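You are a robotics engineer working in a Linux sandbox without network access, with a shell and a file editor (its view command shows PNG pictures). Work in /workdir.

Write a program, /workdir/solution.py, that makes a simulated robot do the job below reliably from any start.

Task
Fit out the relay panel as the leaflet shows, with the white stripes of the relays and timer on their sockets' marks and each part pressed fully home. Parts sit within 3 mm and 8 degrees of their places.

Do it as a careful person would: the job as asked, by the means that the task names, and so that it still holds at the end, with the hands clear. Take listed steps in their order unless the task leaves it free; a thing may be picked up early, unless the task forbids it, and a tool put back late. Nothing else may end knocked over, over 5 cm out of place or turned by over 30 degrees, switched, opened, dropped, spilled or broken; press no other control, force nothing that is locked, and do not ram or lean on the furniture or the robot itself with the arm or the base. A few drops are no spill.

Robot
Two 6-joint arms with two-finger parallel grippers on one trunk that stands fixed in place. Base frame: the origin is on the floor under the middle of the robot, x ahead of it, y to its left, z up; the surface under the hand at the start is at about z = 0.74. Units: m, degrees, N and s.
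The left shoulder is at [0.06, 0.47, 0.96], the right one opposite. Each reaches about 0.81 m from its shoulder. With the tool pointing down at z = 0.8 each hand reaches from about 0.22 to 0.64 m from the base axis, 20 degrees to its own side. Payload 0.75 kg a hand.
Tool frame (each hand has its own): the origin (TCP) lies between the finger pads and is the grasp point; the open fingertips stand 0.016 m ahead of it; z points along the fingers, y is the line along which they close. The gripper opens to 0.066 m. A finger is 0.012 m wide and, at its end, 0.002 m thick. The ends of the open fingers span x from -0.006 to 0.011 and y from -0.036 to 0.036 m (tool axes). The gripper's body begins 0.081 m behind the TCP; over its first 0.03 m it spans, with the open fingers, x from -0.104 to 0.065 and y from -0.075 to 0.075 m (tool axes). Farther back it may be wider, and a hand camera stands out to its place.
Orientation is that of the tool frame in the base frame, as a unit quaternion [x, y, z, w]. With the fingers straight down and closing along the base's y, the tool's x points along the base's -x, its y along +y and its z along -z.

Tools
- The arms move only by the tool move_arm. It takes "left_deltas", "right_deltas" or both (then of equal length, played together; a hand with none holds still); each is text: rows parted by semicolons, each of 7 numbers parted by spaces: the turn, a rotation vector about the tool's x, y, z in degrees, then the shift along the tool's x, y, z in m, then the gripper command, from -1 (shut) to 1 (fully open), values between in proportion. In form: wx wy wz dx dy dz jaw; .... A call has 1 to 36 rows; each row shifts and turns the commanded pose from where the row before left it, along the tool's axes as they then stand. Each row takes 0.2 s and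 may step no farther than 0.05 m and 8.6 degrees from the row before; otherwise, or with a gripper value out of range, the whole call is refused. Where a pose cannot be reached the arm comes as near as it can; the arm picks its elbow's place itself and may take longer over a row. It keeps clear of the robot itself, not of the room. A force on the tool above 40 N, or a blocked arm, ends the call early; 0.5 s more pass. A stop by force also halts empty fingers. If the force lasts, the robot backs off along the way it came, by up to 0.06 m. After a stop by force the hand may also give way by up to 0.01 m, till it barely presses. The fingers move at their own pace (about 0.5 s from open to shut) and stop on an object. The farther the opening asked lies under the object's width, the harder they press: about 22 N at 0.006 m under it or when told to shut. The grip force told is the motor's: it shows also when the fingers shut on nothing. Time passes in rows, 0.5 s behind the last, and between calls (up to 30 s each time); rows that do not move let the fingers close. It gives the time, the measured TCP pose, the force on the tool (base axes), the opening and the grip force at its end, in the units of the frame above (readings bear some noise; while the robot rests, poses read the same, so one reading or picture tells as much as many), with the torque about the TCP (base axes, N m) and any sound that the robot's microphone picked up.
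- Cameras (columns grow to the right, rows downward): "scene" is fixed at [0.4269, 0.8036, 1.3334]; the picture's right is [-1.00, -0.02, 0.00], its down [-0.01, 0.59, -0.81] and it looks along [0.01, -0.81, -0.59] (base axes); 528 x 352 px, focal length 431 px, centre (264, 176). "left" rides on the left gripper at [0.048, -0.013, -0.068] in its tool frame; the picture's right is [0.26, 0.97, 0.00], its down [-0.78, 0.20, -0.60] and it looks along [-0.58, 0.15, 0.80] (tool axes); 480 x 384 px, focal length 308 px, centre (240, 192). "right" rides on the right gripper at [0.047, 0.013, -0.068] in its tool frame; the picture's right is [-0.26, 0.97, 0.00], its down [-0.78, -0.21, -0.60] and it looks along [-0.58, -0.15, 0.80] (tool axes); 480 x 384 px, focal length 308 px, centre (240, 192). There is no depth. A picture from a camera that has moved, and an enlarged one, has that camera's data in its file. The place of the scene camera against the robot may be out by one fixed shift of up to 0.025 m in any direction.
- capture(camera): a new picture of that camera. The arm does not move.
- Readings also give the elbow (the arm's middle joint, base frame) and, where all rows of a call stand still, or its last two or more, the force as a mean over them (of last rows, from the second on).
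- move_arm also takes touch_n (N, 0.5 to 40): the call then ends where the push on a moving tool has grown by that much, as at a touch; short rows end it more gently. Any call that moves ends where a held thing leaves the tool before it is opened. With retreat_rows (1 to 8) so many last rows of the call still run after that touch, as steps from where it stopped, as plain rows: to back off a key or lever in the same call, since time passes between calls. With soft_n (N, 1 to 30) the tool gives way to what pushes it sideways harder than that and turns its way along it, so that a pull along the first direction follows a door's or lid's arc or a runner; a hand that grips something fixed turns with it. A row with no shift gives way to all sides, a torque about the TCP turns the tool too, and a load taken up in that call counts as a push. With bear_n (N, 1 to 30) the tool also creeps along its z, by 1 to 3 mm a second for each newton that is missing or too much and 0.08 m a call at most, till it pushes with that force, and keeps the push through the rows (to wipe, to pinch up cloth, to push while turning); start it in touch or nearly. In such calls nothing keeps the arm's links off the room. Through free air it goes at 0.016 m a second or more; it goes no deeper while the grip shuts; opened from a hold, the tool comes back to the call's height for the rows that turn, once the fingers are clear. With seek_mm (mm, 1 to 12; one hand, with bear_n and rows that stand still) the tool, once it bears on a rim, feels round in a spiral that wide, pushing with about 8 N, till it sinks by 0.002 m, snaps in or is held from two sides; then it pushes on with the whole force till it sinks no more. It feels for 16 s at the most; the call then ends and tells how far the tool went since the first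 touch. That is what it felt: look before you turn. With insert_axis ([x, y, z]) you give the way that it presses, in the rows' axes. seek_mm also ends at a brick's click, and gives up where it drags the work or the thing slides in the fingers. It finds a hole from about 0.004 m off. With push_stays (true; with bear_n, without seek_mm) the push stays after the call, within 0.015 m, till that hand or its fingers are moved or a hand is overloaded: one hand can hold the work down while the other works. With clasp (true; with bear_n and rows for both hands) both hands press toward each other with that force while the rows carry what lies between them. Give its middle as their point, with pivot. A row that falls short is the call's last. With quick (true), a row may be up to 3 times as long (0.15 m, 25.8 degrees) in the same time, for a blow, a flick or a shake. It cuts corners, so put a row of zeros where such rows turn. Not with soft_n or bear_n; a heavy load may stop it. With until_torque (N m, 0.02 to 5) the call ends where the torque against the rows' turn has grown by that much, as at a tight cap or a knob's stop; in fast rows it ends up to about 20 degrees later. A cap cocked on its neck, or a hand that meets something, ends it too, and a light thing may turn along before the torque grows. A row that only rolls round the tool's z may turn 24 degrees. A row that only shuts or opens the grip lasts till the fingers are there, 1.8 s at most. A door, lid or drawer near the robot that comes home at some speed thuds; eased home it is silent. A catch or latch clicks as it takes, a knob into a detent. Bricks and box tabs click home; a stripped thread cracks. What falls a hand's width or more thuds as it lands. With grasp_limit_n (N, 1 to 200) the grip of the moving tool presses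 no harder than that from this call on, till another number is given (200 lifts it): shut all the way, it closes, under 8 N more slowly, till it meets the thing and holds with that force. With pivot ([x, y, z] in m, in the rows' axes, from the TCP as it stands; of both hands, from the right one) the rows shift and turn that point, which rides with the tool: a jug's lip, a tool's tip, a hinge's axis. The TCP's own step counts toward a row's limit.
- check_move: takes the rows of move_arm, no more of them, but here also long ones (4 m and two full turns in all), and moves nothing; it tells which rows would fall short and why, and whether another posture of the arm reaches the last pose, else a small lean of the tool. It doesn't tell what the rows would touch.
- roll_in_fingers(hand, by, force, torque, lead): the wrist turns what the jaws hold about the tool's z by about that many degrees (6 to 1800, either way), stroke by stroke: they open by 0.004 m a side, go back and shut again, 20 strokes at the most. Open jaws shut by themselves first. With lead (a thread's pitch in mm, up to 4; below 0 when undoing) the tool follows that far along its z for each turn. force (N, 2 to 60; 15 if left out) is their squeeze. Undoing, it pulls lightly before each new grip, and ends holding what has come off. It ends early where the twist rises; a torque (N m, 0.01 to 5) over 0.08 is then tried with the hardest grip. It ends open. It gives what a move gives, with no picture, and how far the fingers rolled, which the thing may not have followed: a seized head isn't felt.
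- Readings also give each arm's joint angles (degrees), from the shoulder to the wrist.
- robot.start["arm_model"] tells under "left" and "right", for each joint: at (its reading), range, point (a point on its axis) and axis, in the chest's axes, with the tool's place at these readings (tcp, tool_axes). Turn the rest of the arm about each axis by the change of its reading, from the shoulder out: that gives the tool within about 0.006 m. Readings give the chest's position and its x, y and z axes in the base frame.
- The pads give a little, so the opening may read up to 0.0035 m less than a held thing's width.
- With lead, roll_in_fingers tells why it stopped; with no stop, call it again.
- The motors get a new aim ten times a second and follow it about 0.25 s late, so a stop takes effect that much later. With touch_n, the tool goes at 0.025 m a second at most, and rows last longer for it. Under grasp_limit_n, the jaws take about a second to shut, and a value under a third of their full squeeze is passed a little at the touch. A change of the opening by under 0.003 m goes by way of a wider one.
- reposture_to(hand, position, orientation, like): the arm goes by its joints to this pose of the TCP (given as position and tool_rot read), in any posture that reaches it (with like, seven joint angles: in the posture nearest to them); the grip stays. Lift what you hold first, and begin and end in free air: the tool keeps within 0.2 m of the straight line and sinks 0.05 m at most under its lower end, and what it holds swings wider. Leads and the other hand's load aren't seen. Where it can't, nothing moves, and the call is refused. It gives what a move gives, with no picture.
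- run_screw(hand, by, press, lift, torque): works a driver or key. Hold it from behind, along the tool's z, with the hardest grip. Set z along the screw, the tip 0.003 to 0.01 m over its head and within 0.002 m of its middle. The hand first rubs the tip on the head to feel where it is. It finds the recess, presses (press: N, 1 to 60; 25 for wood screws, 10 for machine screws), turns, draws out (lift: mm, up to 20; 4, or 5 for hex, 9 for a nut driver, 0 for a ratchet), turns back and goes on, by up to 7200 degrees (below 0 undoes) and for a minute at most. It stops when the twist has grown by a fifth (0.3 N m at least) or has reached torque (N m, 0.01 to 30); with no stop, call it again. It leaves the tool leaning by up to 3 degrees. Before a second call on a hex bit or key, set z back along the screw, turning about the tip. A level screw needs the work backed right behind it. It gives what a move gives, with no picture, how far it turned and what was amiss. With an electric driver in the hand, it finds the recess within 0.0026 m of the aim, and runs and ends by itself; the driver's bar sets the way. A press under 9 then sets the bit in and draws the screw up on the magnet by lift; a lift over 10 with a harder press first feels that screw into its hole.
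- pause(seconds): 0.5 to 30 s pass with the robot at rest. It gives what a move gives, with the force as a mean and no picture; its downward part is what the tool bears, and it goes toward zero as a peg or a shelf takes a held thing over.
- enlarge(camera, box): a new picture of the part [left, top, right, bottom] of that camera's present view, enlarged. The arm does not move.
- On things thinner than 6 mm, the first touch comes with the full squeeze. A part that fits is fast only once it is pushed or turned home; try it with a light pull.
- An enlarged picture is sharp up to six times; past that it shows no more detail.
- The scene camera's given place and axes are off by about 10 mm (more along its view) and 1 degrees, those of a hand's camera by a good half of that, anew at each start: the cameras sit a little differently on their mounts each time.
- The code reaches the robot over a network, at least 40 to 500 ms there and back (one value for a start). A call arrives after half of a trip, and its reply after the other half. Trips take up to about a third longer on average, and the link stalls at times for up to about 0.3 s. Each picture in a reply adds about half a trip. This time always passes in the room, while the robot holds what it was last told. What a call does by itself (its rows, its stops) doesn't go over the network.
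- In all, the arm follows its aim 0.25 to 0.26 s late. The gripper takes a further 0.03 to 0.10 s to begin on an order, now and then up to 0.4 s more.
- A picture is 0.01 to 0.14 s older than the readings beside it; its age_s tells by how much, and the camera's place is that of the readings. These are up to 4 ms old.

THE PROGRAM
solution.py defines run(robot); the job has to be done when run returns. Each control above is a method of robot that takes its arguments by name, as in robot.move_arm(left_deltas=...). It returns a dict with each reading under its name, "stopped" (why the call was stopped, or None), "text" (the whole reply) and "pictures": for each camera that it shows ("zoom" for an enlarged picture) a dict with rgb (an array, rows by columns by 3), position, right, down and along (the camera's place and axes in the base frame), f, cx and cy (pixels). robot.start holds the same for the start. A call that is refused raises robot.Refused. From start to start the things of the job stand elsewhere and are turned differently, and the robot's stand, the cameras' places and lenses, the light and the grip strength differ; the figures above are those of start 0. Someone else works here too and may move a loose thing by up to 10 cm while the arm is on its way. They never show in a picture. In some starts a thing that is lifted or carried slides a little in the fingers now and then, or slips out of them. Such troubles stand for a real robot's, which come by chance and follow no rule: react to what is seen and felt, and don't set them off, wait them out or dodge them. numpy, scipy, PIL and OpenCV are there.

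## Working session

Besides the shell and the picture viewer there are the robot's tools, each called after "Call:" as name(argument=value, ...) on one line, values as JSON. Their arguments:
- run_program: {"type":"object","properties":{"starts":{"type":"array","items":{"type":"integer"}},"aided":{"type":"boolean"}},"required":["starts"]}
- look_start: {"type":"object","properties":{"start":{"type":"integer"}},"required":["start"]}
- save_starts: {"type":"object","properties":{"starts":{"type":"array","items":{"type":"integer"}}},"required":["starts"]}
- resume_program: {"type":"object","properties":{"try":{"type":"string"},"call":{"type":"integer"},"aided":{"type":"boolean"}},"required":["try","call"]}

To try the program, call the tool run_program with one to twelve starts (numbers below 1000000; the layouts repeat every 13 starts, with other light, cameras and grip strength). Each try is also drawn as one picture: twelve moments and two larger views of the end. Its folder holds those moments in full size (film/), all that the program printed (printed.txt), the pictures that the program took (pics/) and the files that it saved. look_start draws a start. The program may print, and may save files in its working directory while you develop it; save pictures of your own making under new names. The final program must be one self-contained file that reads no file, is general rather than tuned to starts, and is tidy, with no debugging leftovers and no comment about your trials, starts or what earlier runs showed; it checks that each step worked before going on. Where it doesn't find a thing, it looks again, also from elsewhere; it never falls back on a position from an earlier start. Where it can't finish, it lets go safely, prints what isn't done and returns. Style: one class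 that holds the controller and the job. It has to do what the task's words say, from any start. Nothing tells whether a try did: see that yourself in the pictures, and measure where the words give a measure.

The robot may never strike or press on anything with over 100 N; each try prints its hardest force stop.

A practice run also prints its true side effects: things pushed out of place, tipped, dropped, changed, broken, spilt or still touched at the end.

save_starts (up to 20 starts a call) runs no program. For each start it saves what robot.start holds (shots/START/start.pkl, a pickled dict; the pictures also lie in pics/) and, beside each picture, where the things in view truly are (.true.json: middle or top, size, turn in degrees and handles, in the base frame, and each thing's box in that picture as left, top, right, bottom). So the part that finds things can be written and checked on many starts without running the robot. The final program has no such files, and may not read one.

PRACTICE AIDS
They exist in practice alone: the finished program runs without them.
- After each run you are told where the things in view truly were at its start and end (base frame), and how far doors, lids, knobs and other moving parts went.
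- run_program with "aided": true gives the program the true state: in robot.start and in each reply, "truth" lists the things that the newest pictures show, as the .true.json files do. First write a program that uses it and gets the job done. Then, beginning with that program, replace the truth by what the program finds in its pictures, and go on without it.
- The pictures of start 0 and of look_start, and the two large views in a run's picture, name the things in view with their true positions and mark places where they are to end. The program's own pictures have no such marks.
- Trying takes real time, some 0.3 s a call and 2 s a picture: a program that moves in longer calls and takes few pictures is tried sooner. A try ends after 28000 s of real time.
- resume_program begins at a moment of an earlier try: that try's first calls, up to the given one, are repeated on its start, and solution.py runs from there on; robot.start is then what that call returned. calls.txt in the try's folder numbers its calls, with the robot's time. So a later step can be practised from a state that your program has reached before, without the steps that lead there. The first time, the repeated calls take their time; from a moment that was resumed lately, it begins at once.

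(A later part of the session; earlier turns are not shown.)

Call:
run_program(starts=[182,183,184,185,186,187,188,189,190,191,192,193])

```text
start 182: the program ran to its end; ended at 1868 s after 881 calls; force stops 0; side effects: none; picture: runs/047_start182/film.png
truly, at the start (base frame, m): blue topped relay middle [0.428, 0.023, 0.772], turned 10.0 degrees; orange relay middle [0.369, 0.105, 0.772], turned 87.0 degrees; blue topped relay middle [0.312, 0.234, 0.772], turned 125.0 degrees; grey timer middle [0.49, 0.203, 0.766], turned 158.0 degrees; green fuse middle [0.485, -0.093, 0.747], turned -71.0 degrees; green fuse middle [0.72, -0.181, 0.747], turned -171.0 degrees; red fuse middle [0.615, -0.135, 0.747], turned 81.0 degrees; clear fuse cover middle [0.542, -0.196, 0.758], turned 25.0 degrees; clear fuse cover middle [0.573, -0.296, 0.758], turned -160.0 degrees; clear fuse cover middle [0.278, -0.045, 0.758], turned -16.0 degrees; red link plug middle [0.292, 0.152, 0.759], turned 100.0 degrees; yellow link plug middle [0.412, -0.033, 0.759], turned 93.0 degrees; blue link plug middle [0.614, 0.399, 0.759], turned -160.0 degrees; black link plug middle [0.674, 0.131, 0.759], turned -94.0 degrees; blue work shirt middle [0.517, 0.623, 0.784], its own corners (two of the hem, then the upper outer ends) [[0.423, 0.615, 0.744], [0.527, 0.642, 0.742], [0.436, 0.494, 0.752], [0.448, 0.682, 0.741]], the middle of its top edge [0.627, 0.591, 0.744], 12% lying open
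truly, at the end (base frame, m): blue topped relay middle [0.58, 0.029, 0.785], turned -90.0 degrees; orange relay middle [0.58, 0.091, 0.785], turned -90.0 degrees; blue topped relay middle [0.58, 0.153, 0.785], turned -90.0 degrees; grey timer middle [0.58, -0.033, 0.787], turned -90.0 degrees; green fuse middle [0.489, 0.162, 0.77], turned 90.0 degrees; green fuse middle [0.489, 0.122, 0.77], turned -91.0 degrees; red fuse middle [0.489, 0.082, 0.77], turned -90.0 degrees; clear fuse cover middle [0.488, 0.082, 0.776], turned -90.0 degrees; clear fuse cover middle [0.488, 0.122, 0.776], turned -90.0 degrees; clear fuse cover middle [0.488, 0.162, 0.776], turned 90.0 degrees; red link plug middle [0.512, 0.024, 0.771], turned -90.0 degrees; yellow link plug middle [0.512, -0.036, 0.771], turned 90.0 degrees; blue link plug middle [0.468, 0.024, 0.771], turned -90.0 degrees; black link plug middle [0.468, -0.036, 0.771], turned 90.0 degrees
All parts are fitted.

start 183: the program ran to its end; ended at 1780 s after 880 calls; force stops 0; side effects: none; picture: runs/047_start183/film.png
truly, at the start (base frame, m): blue topped relay middle [0.389, -0.057, 0.756], turned -107.0 degrees; orange relay middle [0.371, 0.242, 0.756], turned 68.0 degrees; blue topped relay middle [0.421, -0.001, 0.772], turned -119.0 degrees; grey timer middle [0.529, 0.112, 0.774], turned 81.0 degrees; green fuse middle [0.448, -0.204, 0.747], turned 103.0 degrees; green fuse middle [0.375, -0.405, 0.747], turned -42.0 degrees; red fuse middle [0.568, -0.445, 0.747], turned 127.0 degrees; clear fuse cover middle [0.555, -0.215, 0.758], turned 99.0 degrees; clear fuse cover middle [0.616, -0.342, 0.758], turned -151.0 degrees; clear fuse cover middle [0.315, -0.221,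 0.758], turned 65.0 degrees; red link plug middle [0.666, -0.129, 0.759], turned 76.0 degrees; yellow link plug middle [0.636, 0.098, 0.746], turned 119.0 degrees; blue link plug middle [0.682, 0.188, 0.759], turned 68.0 degrees; black link plug middle [0.429, 0.046, 0.751], turned 179.0 degrees; new blue coil middle [0.485, -0.46, 0.753], turned -82.0 degrees
truly, at the end (base frame, m): blue topped relay middle [0.58, -0.072, 0.785], turned -90.0 degrees; orange relay middle [0.579, -0.009, 0.785], turned -90.0 degrees; blue topped relay middle [0.58, 0.053, 0.784], turned -90.0 degrees; grey timer middle [0.581, -0.133, 0.787], turned -90.0 degrees; green fuse middle [0.489, 0.022, 0.77], turned -90.0 degrees; green fuse middle [0.489, 0.062, 0.77], turned 90.0 degrees; red fuse middle [0.489, -0.018, 0.77], turned -90.0 degrees; clear fuse cover middle [0.488, 0.062, 0.776], turned 90.0 degrees; clear fuse cover middle [0.488, -0.018, 0.776], turned -91.0 degrees; clear fuse cover middle [0.488, 0.022, 0.776], turned -90.0 degrees; red link plug middle [0.512, -0.076, 0.771], turned 90.0 degrees; yellow link plug middle [0.512, -0.136, 0.77], turned -90.0 degrees; blue link plug middle [0.468, -0.076, 0.771], turned -90.0 degrees; black link plug middle [0.468, -0.136, 0.771], turned -90.0 degrees
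black plug: the part isn't where it was
All parts are fitted.

start 184: the program ran to its end; ended at 1646 s after 786 calls; force stops 0; side effects: none; picture: runs/047_start184/film.png
truly, at the start (base frame, m): blue topped relay middle [0.698, 0.194, 0.772], turned -180.0 degrees; orange relay middle [0.637, 0.227, 0.772], turned 25.0 degrees; blue topped relay middle [0.717, 0.364, 0.772], turned 73.0 degrees; grey timer middle [0.351, 0.212, 0.774], turned 149.0 degrees; green fuse middle [0.491, -0.079, 0.755], turned 92.0 degrees; green fuse middle [0.658, -0.086, 0.747], turned 166.0 degrees; red fuse middle [0.604, -0.207, 0.747], turned 167.0 degrees; clear fuse cover middle [0.658, 0.066, 0.758], turned -11.0 degrees; clear fuse cover middle [0.377, -0.15, 0.758], turned 111.0 degrees; clear fuse cover middle [0.328, 0.094, 0.758], turned 93.0 degrees; red link plug middle [0.359, 0.354, 0.759], turned 137.0 degrees; yellow link plug middle [0.412, 0.28, 0.759], turned -50.0 degrees; blue link plug middle [0.478, 0.316, 0.759], turned -114.0 degrees; black link plug middle [0.609, 0.295, 0.759], turned -1.0 degrees; new blue coil middle [0.485, -0.26, 0.753], turned -82.0 degrees
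truly, at the end (base frame, m): blue topped relay middle [0.58, 0.129, 0.784], turned -90.0 degrees; orange relay middle [0.58, 0.191, 0.784], turned -90.0 degrees; blue topped relay middle [0.58, 0.253, 0.784], turned -90.0 degrees; grey timer middle [0.58, 0.067, 0.787], turned -90.0 degrees; green fuse middle [0.489, 0.262, 0.77], turned -90.0 degrees; green fuse middle [0.489, 0.222, 0.77], turned -90.0 degrees; red fuse middle [0.489, 0.182, 0.77], turned 90.0 degrees; clear fuse cover middle [0.488, 0.182, 0.776], turned -90.0 degrees; clear fuse cover middle [0.488, 0.222, 0.776], turned 90.0 degrees; clear fuse cover middle [0.488, 0.262, 0.776], turned -90.0 degrees; red link plug middle [0.512, 0.124, 0.771], turned -90.0 degrees; yellow link plug middle [0.512, 0.064, 0.771], turned 90.0 degrees; blue link plug middle [0.468, 0.124, 0.771], turned 90.0 degrees; black link plug middle [0.468, 0.064, 0.771], turned -90.0 degrees; grey arc cover middle [0.5, -0.42, 0.83], turned -90.0 degrees; red armature middle [0.5, -0.42, 0.812], turned -90.0 degrees
All parts are fitted.

start 185: the program ran to its end; ended at 2141 s after 1063 calls; force stops 0; side effects: none; picture: runs/047_start185/film.png
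truly, at the start (base frame, m): blue topped relay middle [0.296, 0.331, 0.756], turned 136.0 degrees; orange relay middle [0.679, 0.34, 0.772], turned 41.0 degrees; blue topped relay middle [0.397, 0.281, 0.756], turned 57.0 degrees; grey timer middle [0.475, 0.213, 0.768], turned 90.0 degrees; green fuse middle [0.354, 0.038, 0.747], turned 82.0 degrees; green fuse middle [0.387, 0.117, 0.747], turned 51.0 degrees; red fuse middle [0.377, -0.042, 0.747], turned 172.0 degrees; clear fuse cover middle [0.543, -0.098, 0.758], turned -87.0 degrees; clear fuse cover middle [0.296, -0.13, 0.758], turned 164.0 degrees; clear fuse cover middle [0.407, -0.301, 0.758], turned 10.0 degrees; red link plug middle [0.541, 0.206, 0.759], turned 118.0 degrees; yellow link plug middle [0.66, 0.124, 0.759], turned -67.0 degrees; blue link plug middle [0.692, 0.397, 0.759], turned 175.0 degrees; black link plug middle [0.3, 0.162, 0.759], turned 163.0 degrees; new blue coil middle [0.485, -0.36, 0.753], turned -82.0 degrees
truly, at the end (base frame, m): blue topped relay middle [0.58, 0.029, 0.784], turned -90.0 degrees; orange relay middle [0.579, 0.091, 0.785], turned -90.0 degrees; blue topped relay middle [0.58, 0.153, 0.785], turned -90.0 degrees; grey timer middle [0.579, -0.033, 0.787], turned -90.0 degrees; green fuse middle [0.489, 0.162, 0.77], turned 90.0 degrees; green fuse middle [0.489, 0.122, 0.77], turned -90.0 degrees; red fuse middle [0.489, 0.082, 0.77], turned -90.0 degrees; clear fuse cover middle [0.488, 0.082, 0.776], turned -90.0 degrees; clear fuse cover middle [0.488, 0.162, 0.776], turned -90.0 degrees; clear fuse cover middle [0.488, 0.122, 0.776], turned -91.0 degrees; red link plug middle [0.512, 0.024, 0.771], turned 90.0 degrees; yellow link plug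 middle [0.512, -0.036, 0.771], turned -90.0 degrees; blue link plug middle [0.468, 0.024, 0.771], turned 90.0 degrees; black link plug middle [0.468, -0.036, 0.77], turned -90.0 degrees
timer: stopped in row 10 (right hand): the held thing left the tool; the commanded pose is now the measured one
timer: stopped in row 8 (right hand): the held thing left the tool; the commanded pose is now the measured one
timer: stopped in row 3 (right hand): the held thing left the tool; the commanded pose is now the measured one
All parts are fitted.

start 186: the program ran to its end; ended at 1614 s after 798 calls; force stops 0; side effects: none; picture: runs/047_start186/film.png
truly, at the start (base frame, m): blue topped relay middle [0.387, 0.117, 0.756], turned -85.0 degrees; orange relay middle [0.32, 0.307, 0.772], turned 23.0 degrees; blue topped relay middle [0.633, -0.003, 0.772], turned -141.0 degrees; grey timer middle [0.348, 0.241, 0.774], turned -122.0 degrees; green fuse middle [0.569, -0.213, 0.747], turned 149.0 degrees; green fuse middle [0.556, -0.106, 0.747], turned 62.0 degrees; red fuse middle [0.309, -0.12, 0.747], turned -169.0 degrees; clear fuse cover middle [0.307, -0.199, 0.758], turned -36.0 degrees; clear fuse cover middle [0.412, -0.296, 0.758], turned -145.0 degrees; clear fuse cover middle [0.338, 0.004, 0.758], turned -18.0 degrees; red link plug middle [0.417, 0.376, 0.759], turned 128.0 degrees; yellow link plug middle [0.714, 0.347, 0.759], turned -159.0 degrees; blue link plug middle [0.659, 0.174, 0.759], turned -141.0 degrees; black link plug middle [0.66, 0.308, 0.746], turned -35.0 degrees; blue work shirt middle [0.517, 0.623, 0.784], its own corners (two of the hem, then the upper outer ends) [[0.423, 0.615, 0.744], [0.527,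 0.642, 0.742], [0.436, 0.494, 0.752], [0.448, 0.682, 0.741]], the middle of its top edge [0.627, 0.591, 0.744], 12% lying open
truly, at the end (base frame, m): blue topped relay middle [0.58, 0.152, 0.785], turned -90.0 degrees; orange relay middle [0.579, 0.091, 0.785], turned -90.0 degrees; blue topped relay middle [0.58, 0.029, 0.785], turned -90.0 degrees; grey timer middle [0.58, -0.034, 0.787], turned -90.0 degrees; green fuse middle [0.489, 0.162, 0.77], turned 90.0 degrees; green fuse middle [0.489, 0.122, 0.77], turned 90.0 degrees; red fuse middle [0.489, 0.082, 0.77], turned -90.0 degrees; clear fuse cover middle [0.488, 0.082, 0.776], turned -90.0 degrees; clear fuse cover middle [0.488, 0.122, 0.776], turned 90.0 degrees; clear fuse cover middle [0.488, 0.162, 0.776], turned -90.0 degrees; red link plug middle [0.512, 0.024, 0.771], turned -90.0 degrees; yellow link plug middle [0.512, -0.036, 0.771], turned 90.0 degrees; blue link plug middle [0.468, 0.024, 0.771], turned -90.0 degrees; black link plug middle [0.468, -0.036, 0.771], turned -90.0 degrees
All parts are fitted.

start 187: the program ran to its end; ended at 1674 s after 814 calls; force stops 0; side effects: none; picture: runs/047_start187/film.png
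truly, at the start (base frame, m): blue topped relay middle [0.322, 0.125, 0.772], turned 57.0 degrees; orange relay middle [0.354, 0.022, 0.772], turned 92.0 degrees; blue topped relay middle [0.397, 0.39, 0.772], turned 51.0 degrees; grey timer middle [0.688, 0.125, 0.756], turned 177.0 degrees; green fuse middle [0.648, -0.148, 0.747], turned -70.0 degrees; green fuse middle [0.564, -0.107, 0.747], turned 65.0 degrees; red fuse middle [0.428, -0.045, 0.752], turned 104.0 degrees; clear fuse cover middle [0.562, -0.179, 0.758], turned 102.0 degrees; clear fuse cover middle [0.641, -0.079, 0.758], turned 178.0 degrees; clear fuse cover middle [0.544, -0.256, 0.758], turned 167.0 degrees; red link plug middle [0.618, 0.214, 0.762], turned 0.0 degrees; yellow link plug middle [0.383, 0.144, 0.759], turned 27.0 degrees; blue link plug middle [0.446, 0.204, 0.759], turned 46.0 degrees; black link plug middle [0.353, 0.222, 0.759], turned 50.0 degrees; new blue coil middle [0.485, -0.36, 0.753], turned -82.0 degrees
truly, at the end (base frame, m): blue topped relay middle [0.58, 0.029, 0.785], turned -90.0 degrees; orange relay middle [0.58, 0.091, 0.785], turned -90.0 degrees; blue topped relay middle [0.579, 0.153, 0.785], turned -90.0 degrees; grey timer middle [0.58, -0.033, 0.786], turned -90.0 degrees; green fuse middle [0.489, 0.122, 0.77], turned 90.0 degrees; green fuse middle [0.489, 0.162, 0.77], turned -90.0 degrees; red fuse middle [0.489, 0.082, 0.77], turned -90.0 degrees; clear fuse cover middle [0.488, 0.122, 0.776], turned -90.0 degrees; clear fuse cover middle [0.488, 0.082, 0.776], turned -90.0 degrees; clear fuse cover middle [0.488, 0.162, 0.776], turned 90.0 degrees; red link plug middle [0.512, 0.024, 0.77], turned -90.0 degrees; yellow link plug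 middle [0.512, -0.036, 0.771], turned 90.0 degrees; blue link plug middle [0.468, 0.024, 0.771], turned 90.0 degrees; black link plug middle [0.468, -0.036, 0.771], turned 90.0 degrees; new blue coil middle [0.485, -0.36, 0.753], turned -82.0 degrees; grey arc cover middle [0.5, -0.52, 0.83], turned -90.0 degrees
All parts are fitted.

start 188: the program ran to its end; ended at 1970 s after 899 calls; force stops 0; side effects: none; picture: runs/047_start188/film.png
truly, at the start (base frame, m): blue topped relay middle [0.321, 0.126, 0.772], turned 102.0 degrees; orange relay middle [0.661, 0.422, 0.772], turned -33.0 degrees; blue topped relay middle [0.588, 0.105, 0.772], turned 58.0 degrees; grey timer middle [0.628, 0.178, 0.756], turned 75.0 degrees; green fuse middle [0.346, -0.219, 0.747], turned 62.0 degrees; green fuse middle [0.328, 0.019, 0.747], turned 2.0 degrees; red fuse middle [0.451, 0.102, 0.755], turned 87.0 degrees; clear fuse cover middle [0.288, -0.037, 0.758], turned 79.0 degrees; clear fuse cover middle [0.526, -0.168, 0.758], turned 23.0 degrees; clear fuse cover middle [0.61, -0.056, 0.758], turned -160.0 degrees; red link plug middle [0.757, 0.284, 0.759], turned -22.0 degrees; yellow link plug middle [0.38, 0.146, 0.759], turned 158.0 degrees; new blue coil middle [0.435, -0.31, 0.753], turned -82.0 degrees; blue work shirt middle [0.467, 0.673, 0.784], its own corners (two of the hem, then the upper outer ends) [[0.373, 0.665, 0.744], [0.477, 0.692, 0.742], [0.386, 0.544, 0.752], [0.398, 0.732, 0.741]], the middle of its top edge [0.577, 0.641, 0.744], 12% lying open
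truly, at the end (base frame, m): blue topped relay middle [0.53, 0.203, 0.784], turned -90.0 degrees; orange relay middle [0.53, 0.141, 0.785], turned -90.0 degrees; blue topped relay middle [0.53, 0.08, 0.785], turned -90.0 degrees; grey timer middle [0.53, 0.017, 0.786], turned -90.0 degrees; green fuse middle [0.439, 0.172, 0.77], turned -90.0 degrees; green fuse middle [0.439, 0.212, 0.77], turned 90.0 degrees; red fuse middle [0.439, 0.132, 0.77], turned -90.0 degrees; clear fuse cover middle [0.438, 0.212, 0.776], turned -90.0 degrees; clear fuse cover middle [0.438, 0.172, 0.776], turned 90.0 degrees; clear fuse cover middle [0.438, 0.132, 0.776], turned -90.0 degrees; red link plug middle [0.462, 0.074, 0.771], turned -90.0 degrees; yellow link plug middle [0.462, 0.014, 0.771], turned 90.0 degrees; blue link plug middle [0.418, 0.074, 0.771], turned 90.0 degrees; black link plug middle [0.418, 0.014, 0.771], turned -90.0 degrees; grey arc cover middle [0.45, -0.47, 0.83], turned -90.0 degrees; red armature middle [0.45, -0.47, 0.812], turned -90.0 degrees
timer: the part isn't where it was
All parts are fitted.

start 189: the program ran to its end; ended at 2291 s after 931 calls; force stops 0; side effects: none; picture: runs/047_start189/film.png
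truly, at the start (base frame, m): blue topped relay middle [0.63, 0.146, 0.772], turned 98.0 degrees; orange relay middle [0.619, -0.057, 0.772], turned 84.0 degrees; blue topped relay middle [0.632, 0.073, 0.772], turned 16.0 degrees; grey timer middle [0.547, -0.06, 0.77], turned -160.0 degrees; green fuse middle [0.353, -0.236, 0.747], turned -3.0 degrees; green fuse middle [0.459, -0.538, 0.747], turned 13.0 degrees; red fuse middle [0.624, -0.114, 0.747], turned 53.0 degrees; clear fuse cover middle [0.302, -0.468, 0.758], turned 80.0 degrees; clear fuse cover middle [0.53, -0.51, 0.758], turned 143.0 degrees; clear fuse cover middle [0.615, -0.354, 0.758], turned -166.0 degrees; red link plug middle [0.347, -0.069, 0.759], turned -86.0 degrees; yellow link plug middle [0.539, -0.372, 0.759], turned -26.0 degrees; blue link plug middle [0.309, 0.071, 0.759], turned -177.0 degrees; black link plug middle [0.492, 0.127, 0.759], turned 67.0 degrees; blue work shirt middle [0.467, 0.373, 0.784], its own corners (two of the hem, then the upper outer ends) [[0.373, 0.365, 0.744], [0.477, 0.392, 0.742], [0.386, 0.244, 0.752], [0.398, 0.432, 0.741]], the middle of its top edge [0.577, 0.341, 0.744], 12% lying open; leaflet middle [0.791, -0.212, 0.873], turned -98.0 degrees
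truly, at the end (base frame, m): blue topped relay middle [0.529, -0.221, 0.785], turned -90.0 degrees; orange relay middle [0.53, -0.159, 0.785], turned -90.0 degrees; blue topped relay middle [0.53, -0.097, 0.785], turned -90.0 degrees; grey timer middle [0.53, -0.283, 0.786], turned -90.0 degrees; green fuse middle [0.439, -0.128, 0.77], turned 90.0 degrees; green fuse middle [0.439, -0.088, 0.77], turned 90.0 degrees; red fuse middle [0.439, -0.168, 0.77], turned -90.0 degrees; clear fuse cover middle [0.438, -0.128, 0.776], turned -90.0 degrees; clear fuse cover middle [0.438, -0.088, 0.776], turned 90.0 degrees; clear fuse cover middle [0.438, -0.168, 0.776], turned -90.0 degrees; red link plug middle [0.462, -0.226, 0.771], turned -90.0 degrees; yellow link plug middle [0.462, -0.286, 0.771], turned -90.0 degrees; blue link plug middle [0.418, -0.226, 0.771], turned 90.0 degrees; black link plug middle [0.418, -0.286, 0.771], turned -90.0 degrees; blue work shirt middle [0.467, 0.373, 0.784], its own corners (two of the hem, then the upper outer ends) [[0.373, 0.365, 0.744], [0.477, 0.392, 0.742], [0.386, 0.244, 0.752], [0.398, 0.432, 0.741]], the middle of its top edge [0.577, 0.341, 0.744], 12% lying open
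blue relay: the part slipped out of the fingers
blue relay: the part isn't where it was
All parts are fitted.

start 190: the program ran to its end; ended at 1403 s after 685 calls; force stops 0; side effects: none; picture: runs/047_start190/film.png
truly, at the start (base frame, m): blue topped relay middle [0.602, -0.068, 0.772], turned 153.0 degrees; orange relay middle [0.612, 0.234, 0.772], turned -34.0 degrees; blue topped relay middle [0.582, 0.069, 0.772], turned -20.0 degrees; grey timer middle [0.33, 0.059, 0.774], turned -161.0 degrees; green fuse middle [0.526, -0.25, 0.747], turned 65.0 degrees; green fuse middle [0.369, 0.211, 0.747], turned 108.0 degrees; red fuse middle [0.275, -0.17, 0.747], turned -17.0 degrees; clear fuse cover middle [0.341, -0.259, 0.758], turned 6.0 degrees; clear fuse cover middle [0.326, -0.047, 0.758], turned 14.0 degrees; clear fuse cover middle [0.637, -0.15, 0.758], turned 42.0 degrees; red link plug middle [0.621, 0.161, 0.759], turned -109.0 degrees; yellow link plug middle [0.396, 0.374, 0.759], turned 127.0 degrees; blue link plug middle [0.309, 0.334, 0.759], turned -75.0 degrees; black link plug middle [0.485, 0.215, 0.759], turned 33.0 degrees; new blue coil middle [0.435, -0.36, 0.753], turned -82.0 degrees; grey arc cover middle [0.45, -0.52, 0.83], turned -90.0 degrees
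truly, at the end (base frame, m): blue topped relay middle [0.53, 0.029, 0.785], turned -90.0 degrees; orange relay middle [0.53, 0.091, 0.785], turned -90.0 degrees; blue topped relay middle [0.53, 0.153, 0.784], turned -90.0 degrees; grey timer middle [0.529, -0.033, 0.787], turned -90.0 degrees; green fuse middle [0.439, 0.122, 0.77], turned 90.0 degrees; green fuse middle [0.439, 0.162, 0.77], turned -90.0 degrees; red fuse middle [0.439, 0.082, 0.77], turned 90.0 degrees; clear fuse cover middle [0.438, 0.122, 0.776], turned -90.0 degrees; clear fuse cover middle [0.438, 0.162, 0.776], turned 90.0 degrees; clear fuse cover middle [0.438, 0.082, 0.776], turned 90.0 degrees; red link plug middle [0.462, 0.024, 0.771], turned -90.0 degrees; yellow link plug middle [0.462, -0.036, 0.771], turned -90.0 degrees; blue link plug middle [0.418, 0.024, 0.771], turned 90.0 degrees; black link plug middle [0.418, -0.036, 0.771], turned -90.0 degrees; grey arc cover middle [0.45, -0.52, 0.83], turned -90.0 degrees; new blue coil middle [0.435, -0.36, 0.753], turned -82.0 degrees
All parts are fitted.

start 191: the program ran to its end; ended at 1677 s after 803 calls; force stops 0; side effects: none; picture: runs/047_start191/film.png
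truly, at the start (base frame, m): blue topped relay middle [0.517, 0.228, 0.756], turned 22.0 degrees; orange relay middle [0.346, 0.077, 0.772], turned -147.0 degrees; blue topped relay middle [0.397, -0.061, 0.772], turned -126.0 degrees; grey timer middle [0.574, 0.023, 0.768], turned 0.0 degrees; green fuse middle [0.427, -0.147, 0.752], turned 125.0 degrees; green fuse middle [0.386, -0.424, 0.747], turned -137.0 degrees; red fuse middle [0.291, -0.246, 0.747], turned 97.0 degrees; clear fuse cover middle [0.546, -0.463, 0.758], turned 102.0 degrees; clear fuse cover middle [0.391, -0.279, 0.758], turned -45.0 degrees; clear fuse cover middle [0.611, -0.329, 0.758], turned -117.0 degrees; red link plug middle [0.309, -0.133, 0.759], turned -26.0 degrees; yellow link plug middle [0.349, -0.082, 0.759], turned -101.0 degrees; blue link plug middle [0.514, 0.012, 0.749], turned -22.0 degrees; black link plug middle [0.665, -0.154, 0.759], turned -8.0 degrees
truly, at the end (base frame, m): blue topped relay middle [0.58, -0.171, 0.784], turned -90.0 degrees; orange relay middle [0.58, -0.109, 0.785], turned -90.0 degrees; blue topped relay middle [0.579, -0.048, 0.785], turned -90.0 degrees; grey timer middle [0.58, -0.233, 0.787], turned -90.0 degrees; green fuse middle [0.489, -0.078, 0.77], turned -90.0 degrees; green fuse middle [0.489, -0.038, 0.77], turned 90.0 degrees; red fuse middle [0.489, -0.118, 0.77], turned 90.0 degrees; clear fuse cover middle [0.488, -0.078, 0.776], turned -89.0 degrees; clear fuse cover middle [0.488, -0.118, 0.776], turned 90.0 degrees; clear fuse cover middle [0.488, -0.038, 0.776], turned -90.0 degrees; red link plug middle [0.512, -0.176, 0.771], turned 90.0 degrees; yellow link plug middle [0.512, -0.236, 0.77], turned 90.0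 degrees; blue link plug middle [0.468, -0.176, 0.771], turned -90.0 degrees; black link plug middle [0.468, -0.236, 0.77], turned 90.0 degrees
red fuse: the jaws didn't shut on the part as they should
All parts are fitted.

start 192: the program ran to its end; ended at 1645 s after 734 calls; force stops 0; side effects: none; picture: runs/047_start192/film.png
truly, at the start (base frame, m): blue topped relay middle [0.705, 0.198, 0.772], turned 76.0 degrees; orange relay middle [0.637, 0.074, 0.772], turned -100.0 degrees; blue topped relay middle [0.411, 0.063, 0.772], turned -178.0 degrees; grey timer middle [0.316, 0.065, 0.774], turned 133.0 degrees; green fuse middle [0.609, -0.378, 0.747], turned -120.0 degrees; green fuse middle [0.311, -0.441, 0.747], turned 139.0 degrees; red fuse middle [0.359, -0.325, 0.747], turned -9.0 degrees; clear fuse cover middle [0.357, -0.078, 0.758], turned 89.0 degrees; clear fuse cover middle [0.506, -0.325, 0.758], turned -152.0 degrees; clear fuse cover middle [0.631, -0.271, 0.758], turned 173.0 degrees; red link plug middle [0.617, 0.135, 0.759], turned -179.0 degrees; yellow link plug middle [0.587, -0.122, 0.759], turned 149.0 degrees; blue link plug middle [0.3, 0.169, 0.759], turned -135.0 degrees; black link plug middle [0.634, -0.039, 0.759], turned -71.0 degrees; blue work shirt middle [0.467, 0.473, 0.784], its own corners (two of the hem, then the upper outer ends) [[0.373, 0.465, 0.744], [0.477, 0.492, 0.742], [0.386, 0.344, 0.752], [0.398, 0.532, 0.741]], the middle of its top edge [0.577, 0.441, 0.744], 12% lying open
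truly, at the end (base frame, m): blue topped relay middle [0.529, -0.121, 0.785], turned -90.0 degrees; orange relay middle [0.529, -0.059, 0.785], turned -90.0 degrees; blue topped relay middle [0.53, 0.005, 0.785], turned -90.0 degrees; grey timer middle [0.53, -0.183, 0.787], turned -90.0 degrees; green fuse middle [0.439, 0.012, 0.77], turned -90.0 degrees; green fuse middle [0.439, -0.028, 0.77], turned -90.0 degrees; red fuse middle [0.439, -0.068, 0.77], turned 90.0 degrees; clear fuse cover middle [0.438, -0.028, 0.776], turned 90.0 degrees; clear fuse cover middle [0.438, 0.012, 0.776], turned 90.0 degrees; clear fuse cover middle [0.438, -0.068, 0.776], turned -89.0 degrees; red link plug middle [0.462, -0.126, 0.77], turned -90.0 degrees; yellow link plug middle [0.462, -0.186, 0.77], turned 90.0 degrees; blue link plug middle [0.418, -0.126, 0.771], turned -90.0 degrees; black link plug middle [0.418, -0.186, 0.77], turned -90.0 degrees; blue work shirt middle [0.467, 0.473, 0.784], its own corners (two of the hem, then the upper outer ends) [[0.373, 0.465, 0.744], [0.477, 0.492, 0.742], [0.386, 0.344, 0.752], [0.398, 0.532, 0.741]], the middle of its top edge [0.577, 0.441, 0.744], 12% lying open
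All parts are fitted.

start 193: the program ran to its end; ended at 1969 s after 990 calls; force stops 0; side effects: none; picture: runs/047_start193/film.png
truly, at the start (base frame, m): blue topped relay middle [0.476, 0.066, 0.772], turned 147.0 degrees; orange relay middle [0.544, 0.375, 0.756], turned 64.0 degrees; blue topped relay middle [0.35, 0.154, 0.772], turned -117.0 degrees; grey timer middle [0.652, 0.376, 0.756], turned -16.0 degrees; green fuse middle [0.539, -0.128, 0.747], turned 89.0 degrees; green fuse middle [0.407, -0.166, 0.747], turned 35.0 degrees; red fuse middle [0.587, -0.295, 0.747], turned 16.0 degrees; clear fuse cover middle [0.446, -0.26, 0.758], turned 11.0 degrees; clear fuse cover middle [0.637, -0.187, 0.758], turned -86.0 degrees; clear fuse cover middle [0.454, -0.384, 0.758], turned -91.0 degrees; red link plug middle [0.436, 0.3, 0.759], turned 126.0 degrees; yellow link plug middle [0.654, -0.14, 0.759], turned 74.0 degrees; blue link plug middle [0.722, 0.298, 0.759], turned -64.0 degrees; black link plug middle [0.481, -0.007, 0.759], turned -111.0 degrees
truly, at the end (base frame, m): blue topped relay middle [0.629, 0.104, 0.785], turned -90.0 degrees; orange relay middle [0.63, 0.041, 0.785], turned -90.0 degrees; blue topped relay middle [0.63, -0.021, 0.785], turned -90.0 degrees; grey timer middle [0.63, -0.083, 0.786], turned -90.0 degrees; green fuse middle [0.539, 0.072, 0.77], turned -90.0 degrees; green fuse middle [0.539, 0.112, 0.77], turned 90.0 degrees; red fuse middle [0.539, 0.032, 0.77], turned 90.0 degrees; clear fuse cover middle [0.538, 0.112, 0.776], turned 90.0 degrees; clear fuse cover middle [0.538, 0.032, 0.776], turned -89.0 degrees; clear fuse cover middle [0.538, 0.072, 0.776],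 turned 90.0 degrees; red link plug middle [0.562, -0.026, 0.771], turned -90.0 degrees; yellow link plug middle [0.562, -0.086, 0.771], turned 90.0 degrees; blue link plug middle [0.518, -0.025, 0.771], turned -90.0 degrees; black link plug middle [0.518, -0.086, 0.771], turned -90.0 degrees
All parts are fitted.
```

```bash
cd /workdir; cp -r src keep/src047; grep "STOPPED\|OUTER\|pop\|PRESS\| drag " runs/047_*/log.txt | cut -c6-170; for d in runs/047_*; do echo -n "$(grep -o snap $d/log.txt | wc -l) "; done; echo; grep -v "aligned\|settle\|push" runs/047_start185/log.txt | awk '/MOVE grey relay/{f=1} f' | grep "MOVE\|shut\|STOPPED\|heard\|measure" | head -30 | cut -c1-150; python3 dev/final.py; cp solution.py keep/solution048.py; grep -c "^class " solution.py; grep -n "open(\|pickle\|truth\|self.note\|self.seen\|import " solution.py
```

```text
047_start183/log.txt:901 drag left [627.9 97.6 768.2] [669.9 230.6 768.2]
047_start185/log.txt:1418 PRESS 0.36 5.41 0.47 False
047_start185/log.txt:1553 STOPPED stopped in row 10 (right hand): the held thing left the tool; the commanded pose is now the measured one []
047_start185/log.txt:1803 STOPPED stopped in row 8 (right hand): the held thing left the tool; the commanded pose is now the measured one []
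047_start185/log.txt:1958 STOPPED stopped in row 3 (right hand): the held thing left the tool; the commanded pose is now the measured one []
14 14 14 14 14 14 14 14 14 14 14 14 
1460 ==== MOVE grey relay 7.99 left [473.6 217.5 767.1] call 750 cpu 138 real 1574
1475 shut 32.20 32.80 [-1.4 -0.4 0.4] 23.90
1492 measure [186, 187] greR g 1.29 o 0.73 moved [-0.4 0.9 -1.8] 0 [ 0.6 -0.4 -0.9 -2. ]
1518 ==== MOVE grey relay 1.76 right [349.6 21.5 774.9] call 779 cpu 144 real 1625
1541 shut 32.20 32.80 [ 0.7 1.4 -0.2] 24.50
1553 STOPPED stopped in row 10 (right hand): the held thing left the tool; the commanded pose is now the measured one []
1553 MISHAP stopped in row 10 (right hand): the held thing left the tool; the commanded pose is now the measured one
1662 ==== MOVE grey relay 13.69 right [554.1 -29.8 778.9] call 829 cpu 165 real 1719
1680 shut 32.20 32.80 [-0.4 -0.5 0.3] 24.10
1691 measure [205, 206] greR g 1.32 o 0.65 moved [ 0.1 0.2 -1. ] 1 [-0.3 -1. -0.9 -0.5]
1722 ==== MOVE grey relay 8.43 right [355.9 -94.1 756.8] call 858 cpu 171 real 1773
1744 shut 32.20 32.80 [-0.2 1. 0.7] 23.40
1756 measure [211, 212] greR g 1.18 o 0.72 moved [1. 0.1 0.3] 0 [ 0.1 -0.9 -1.7 -0.7]
1783 ==== MOVE grey relay 1.77 right [357.5 -88.7 773. ] call 888 cpu 176 real 1828
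1799 shut 32.20 32.80 [-0.3 -0.1 0.5] 23.60
1803 STOPPED stopped in row 8 (right hand): the held thing left the tool; the commanded pose is now the measured one []
1803 MISHAP stopped in row 8 (right hand): the held thing left the tool; the commanded pose is now the measured one
1877 ==== MOVE grey relay 5.56 right [399.5 -8.4 757. ] call 925 cpu 189 real 1910
1899 shut 32.20 32.80 [ 0.5 -0.3 0.6] 23.90
1909 measure [226, 227] greR g 1.13 o 0.66 moved [-0.7 0.2 -0.6] 1 [ 2.9 -0.4 -0.3 -0.8]
1936 ==== MOVE grey relay 1.47 right [357. -93.8 757.5] call 953 cpu 193 real 1964
1956 shut 32.20 32.80 [-0.3 -0.3 -0.8] 23.90
1958 STOPPED stopped in row 3 (right hand): the held thing left the tool; the commanded pose is now the measured one []
1958 MISHAP stopped in row 3 (right hand): the held thing left the tool; the commanded pose is now the measured one
2018 ==== MOVE grey relay 9.19 left [362.2 -57.9 755.9] call 989 cpu 204 real 2037
2031 shut 32.20 32.80 [-0.2 0.5 -0. ] 23.90
2042 measure [241, 242] greR g 1.08 o 0.66 moved [ 0.5 0.5 -1.5] 1 [ 0.9 -0.4 -0.8 -1.8]
2065 ==== MOVE grey relay 1.95 right [358.1 -94.5 775. ] call 1016 cpu 209 real 2082
2082 shut 32.20 32.80 [1.2 0.6 0.6] 24.00
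2092 measure [246, 247] greR g 0.84 o 0.74 moved [-1.3 0.3 0.6] 0 [ 1.5 -1.6 -1.4 -1.7]
unused var search score
unused var cast_votes tally
unused def __init__
undefined set() 2271 lines
1
10:import contextlib
11:import functools
13:import cv2
14:import numpy as np
15:from scipy import ndimage
16:from scipy.spatial.transform import Rotation
```

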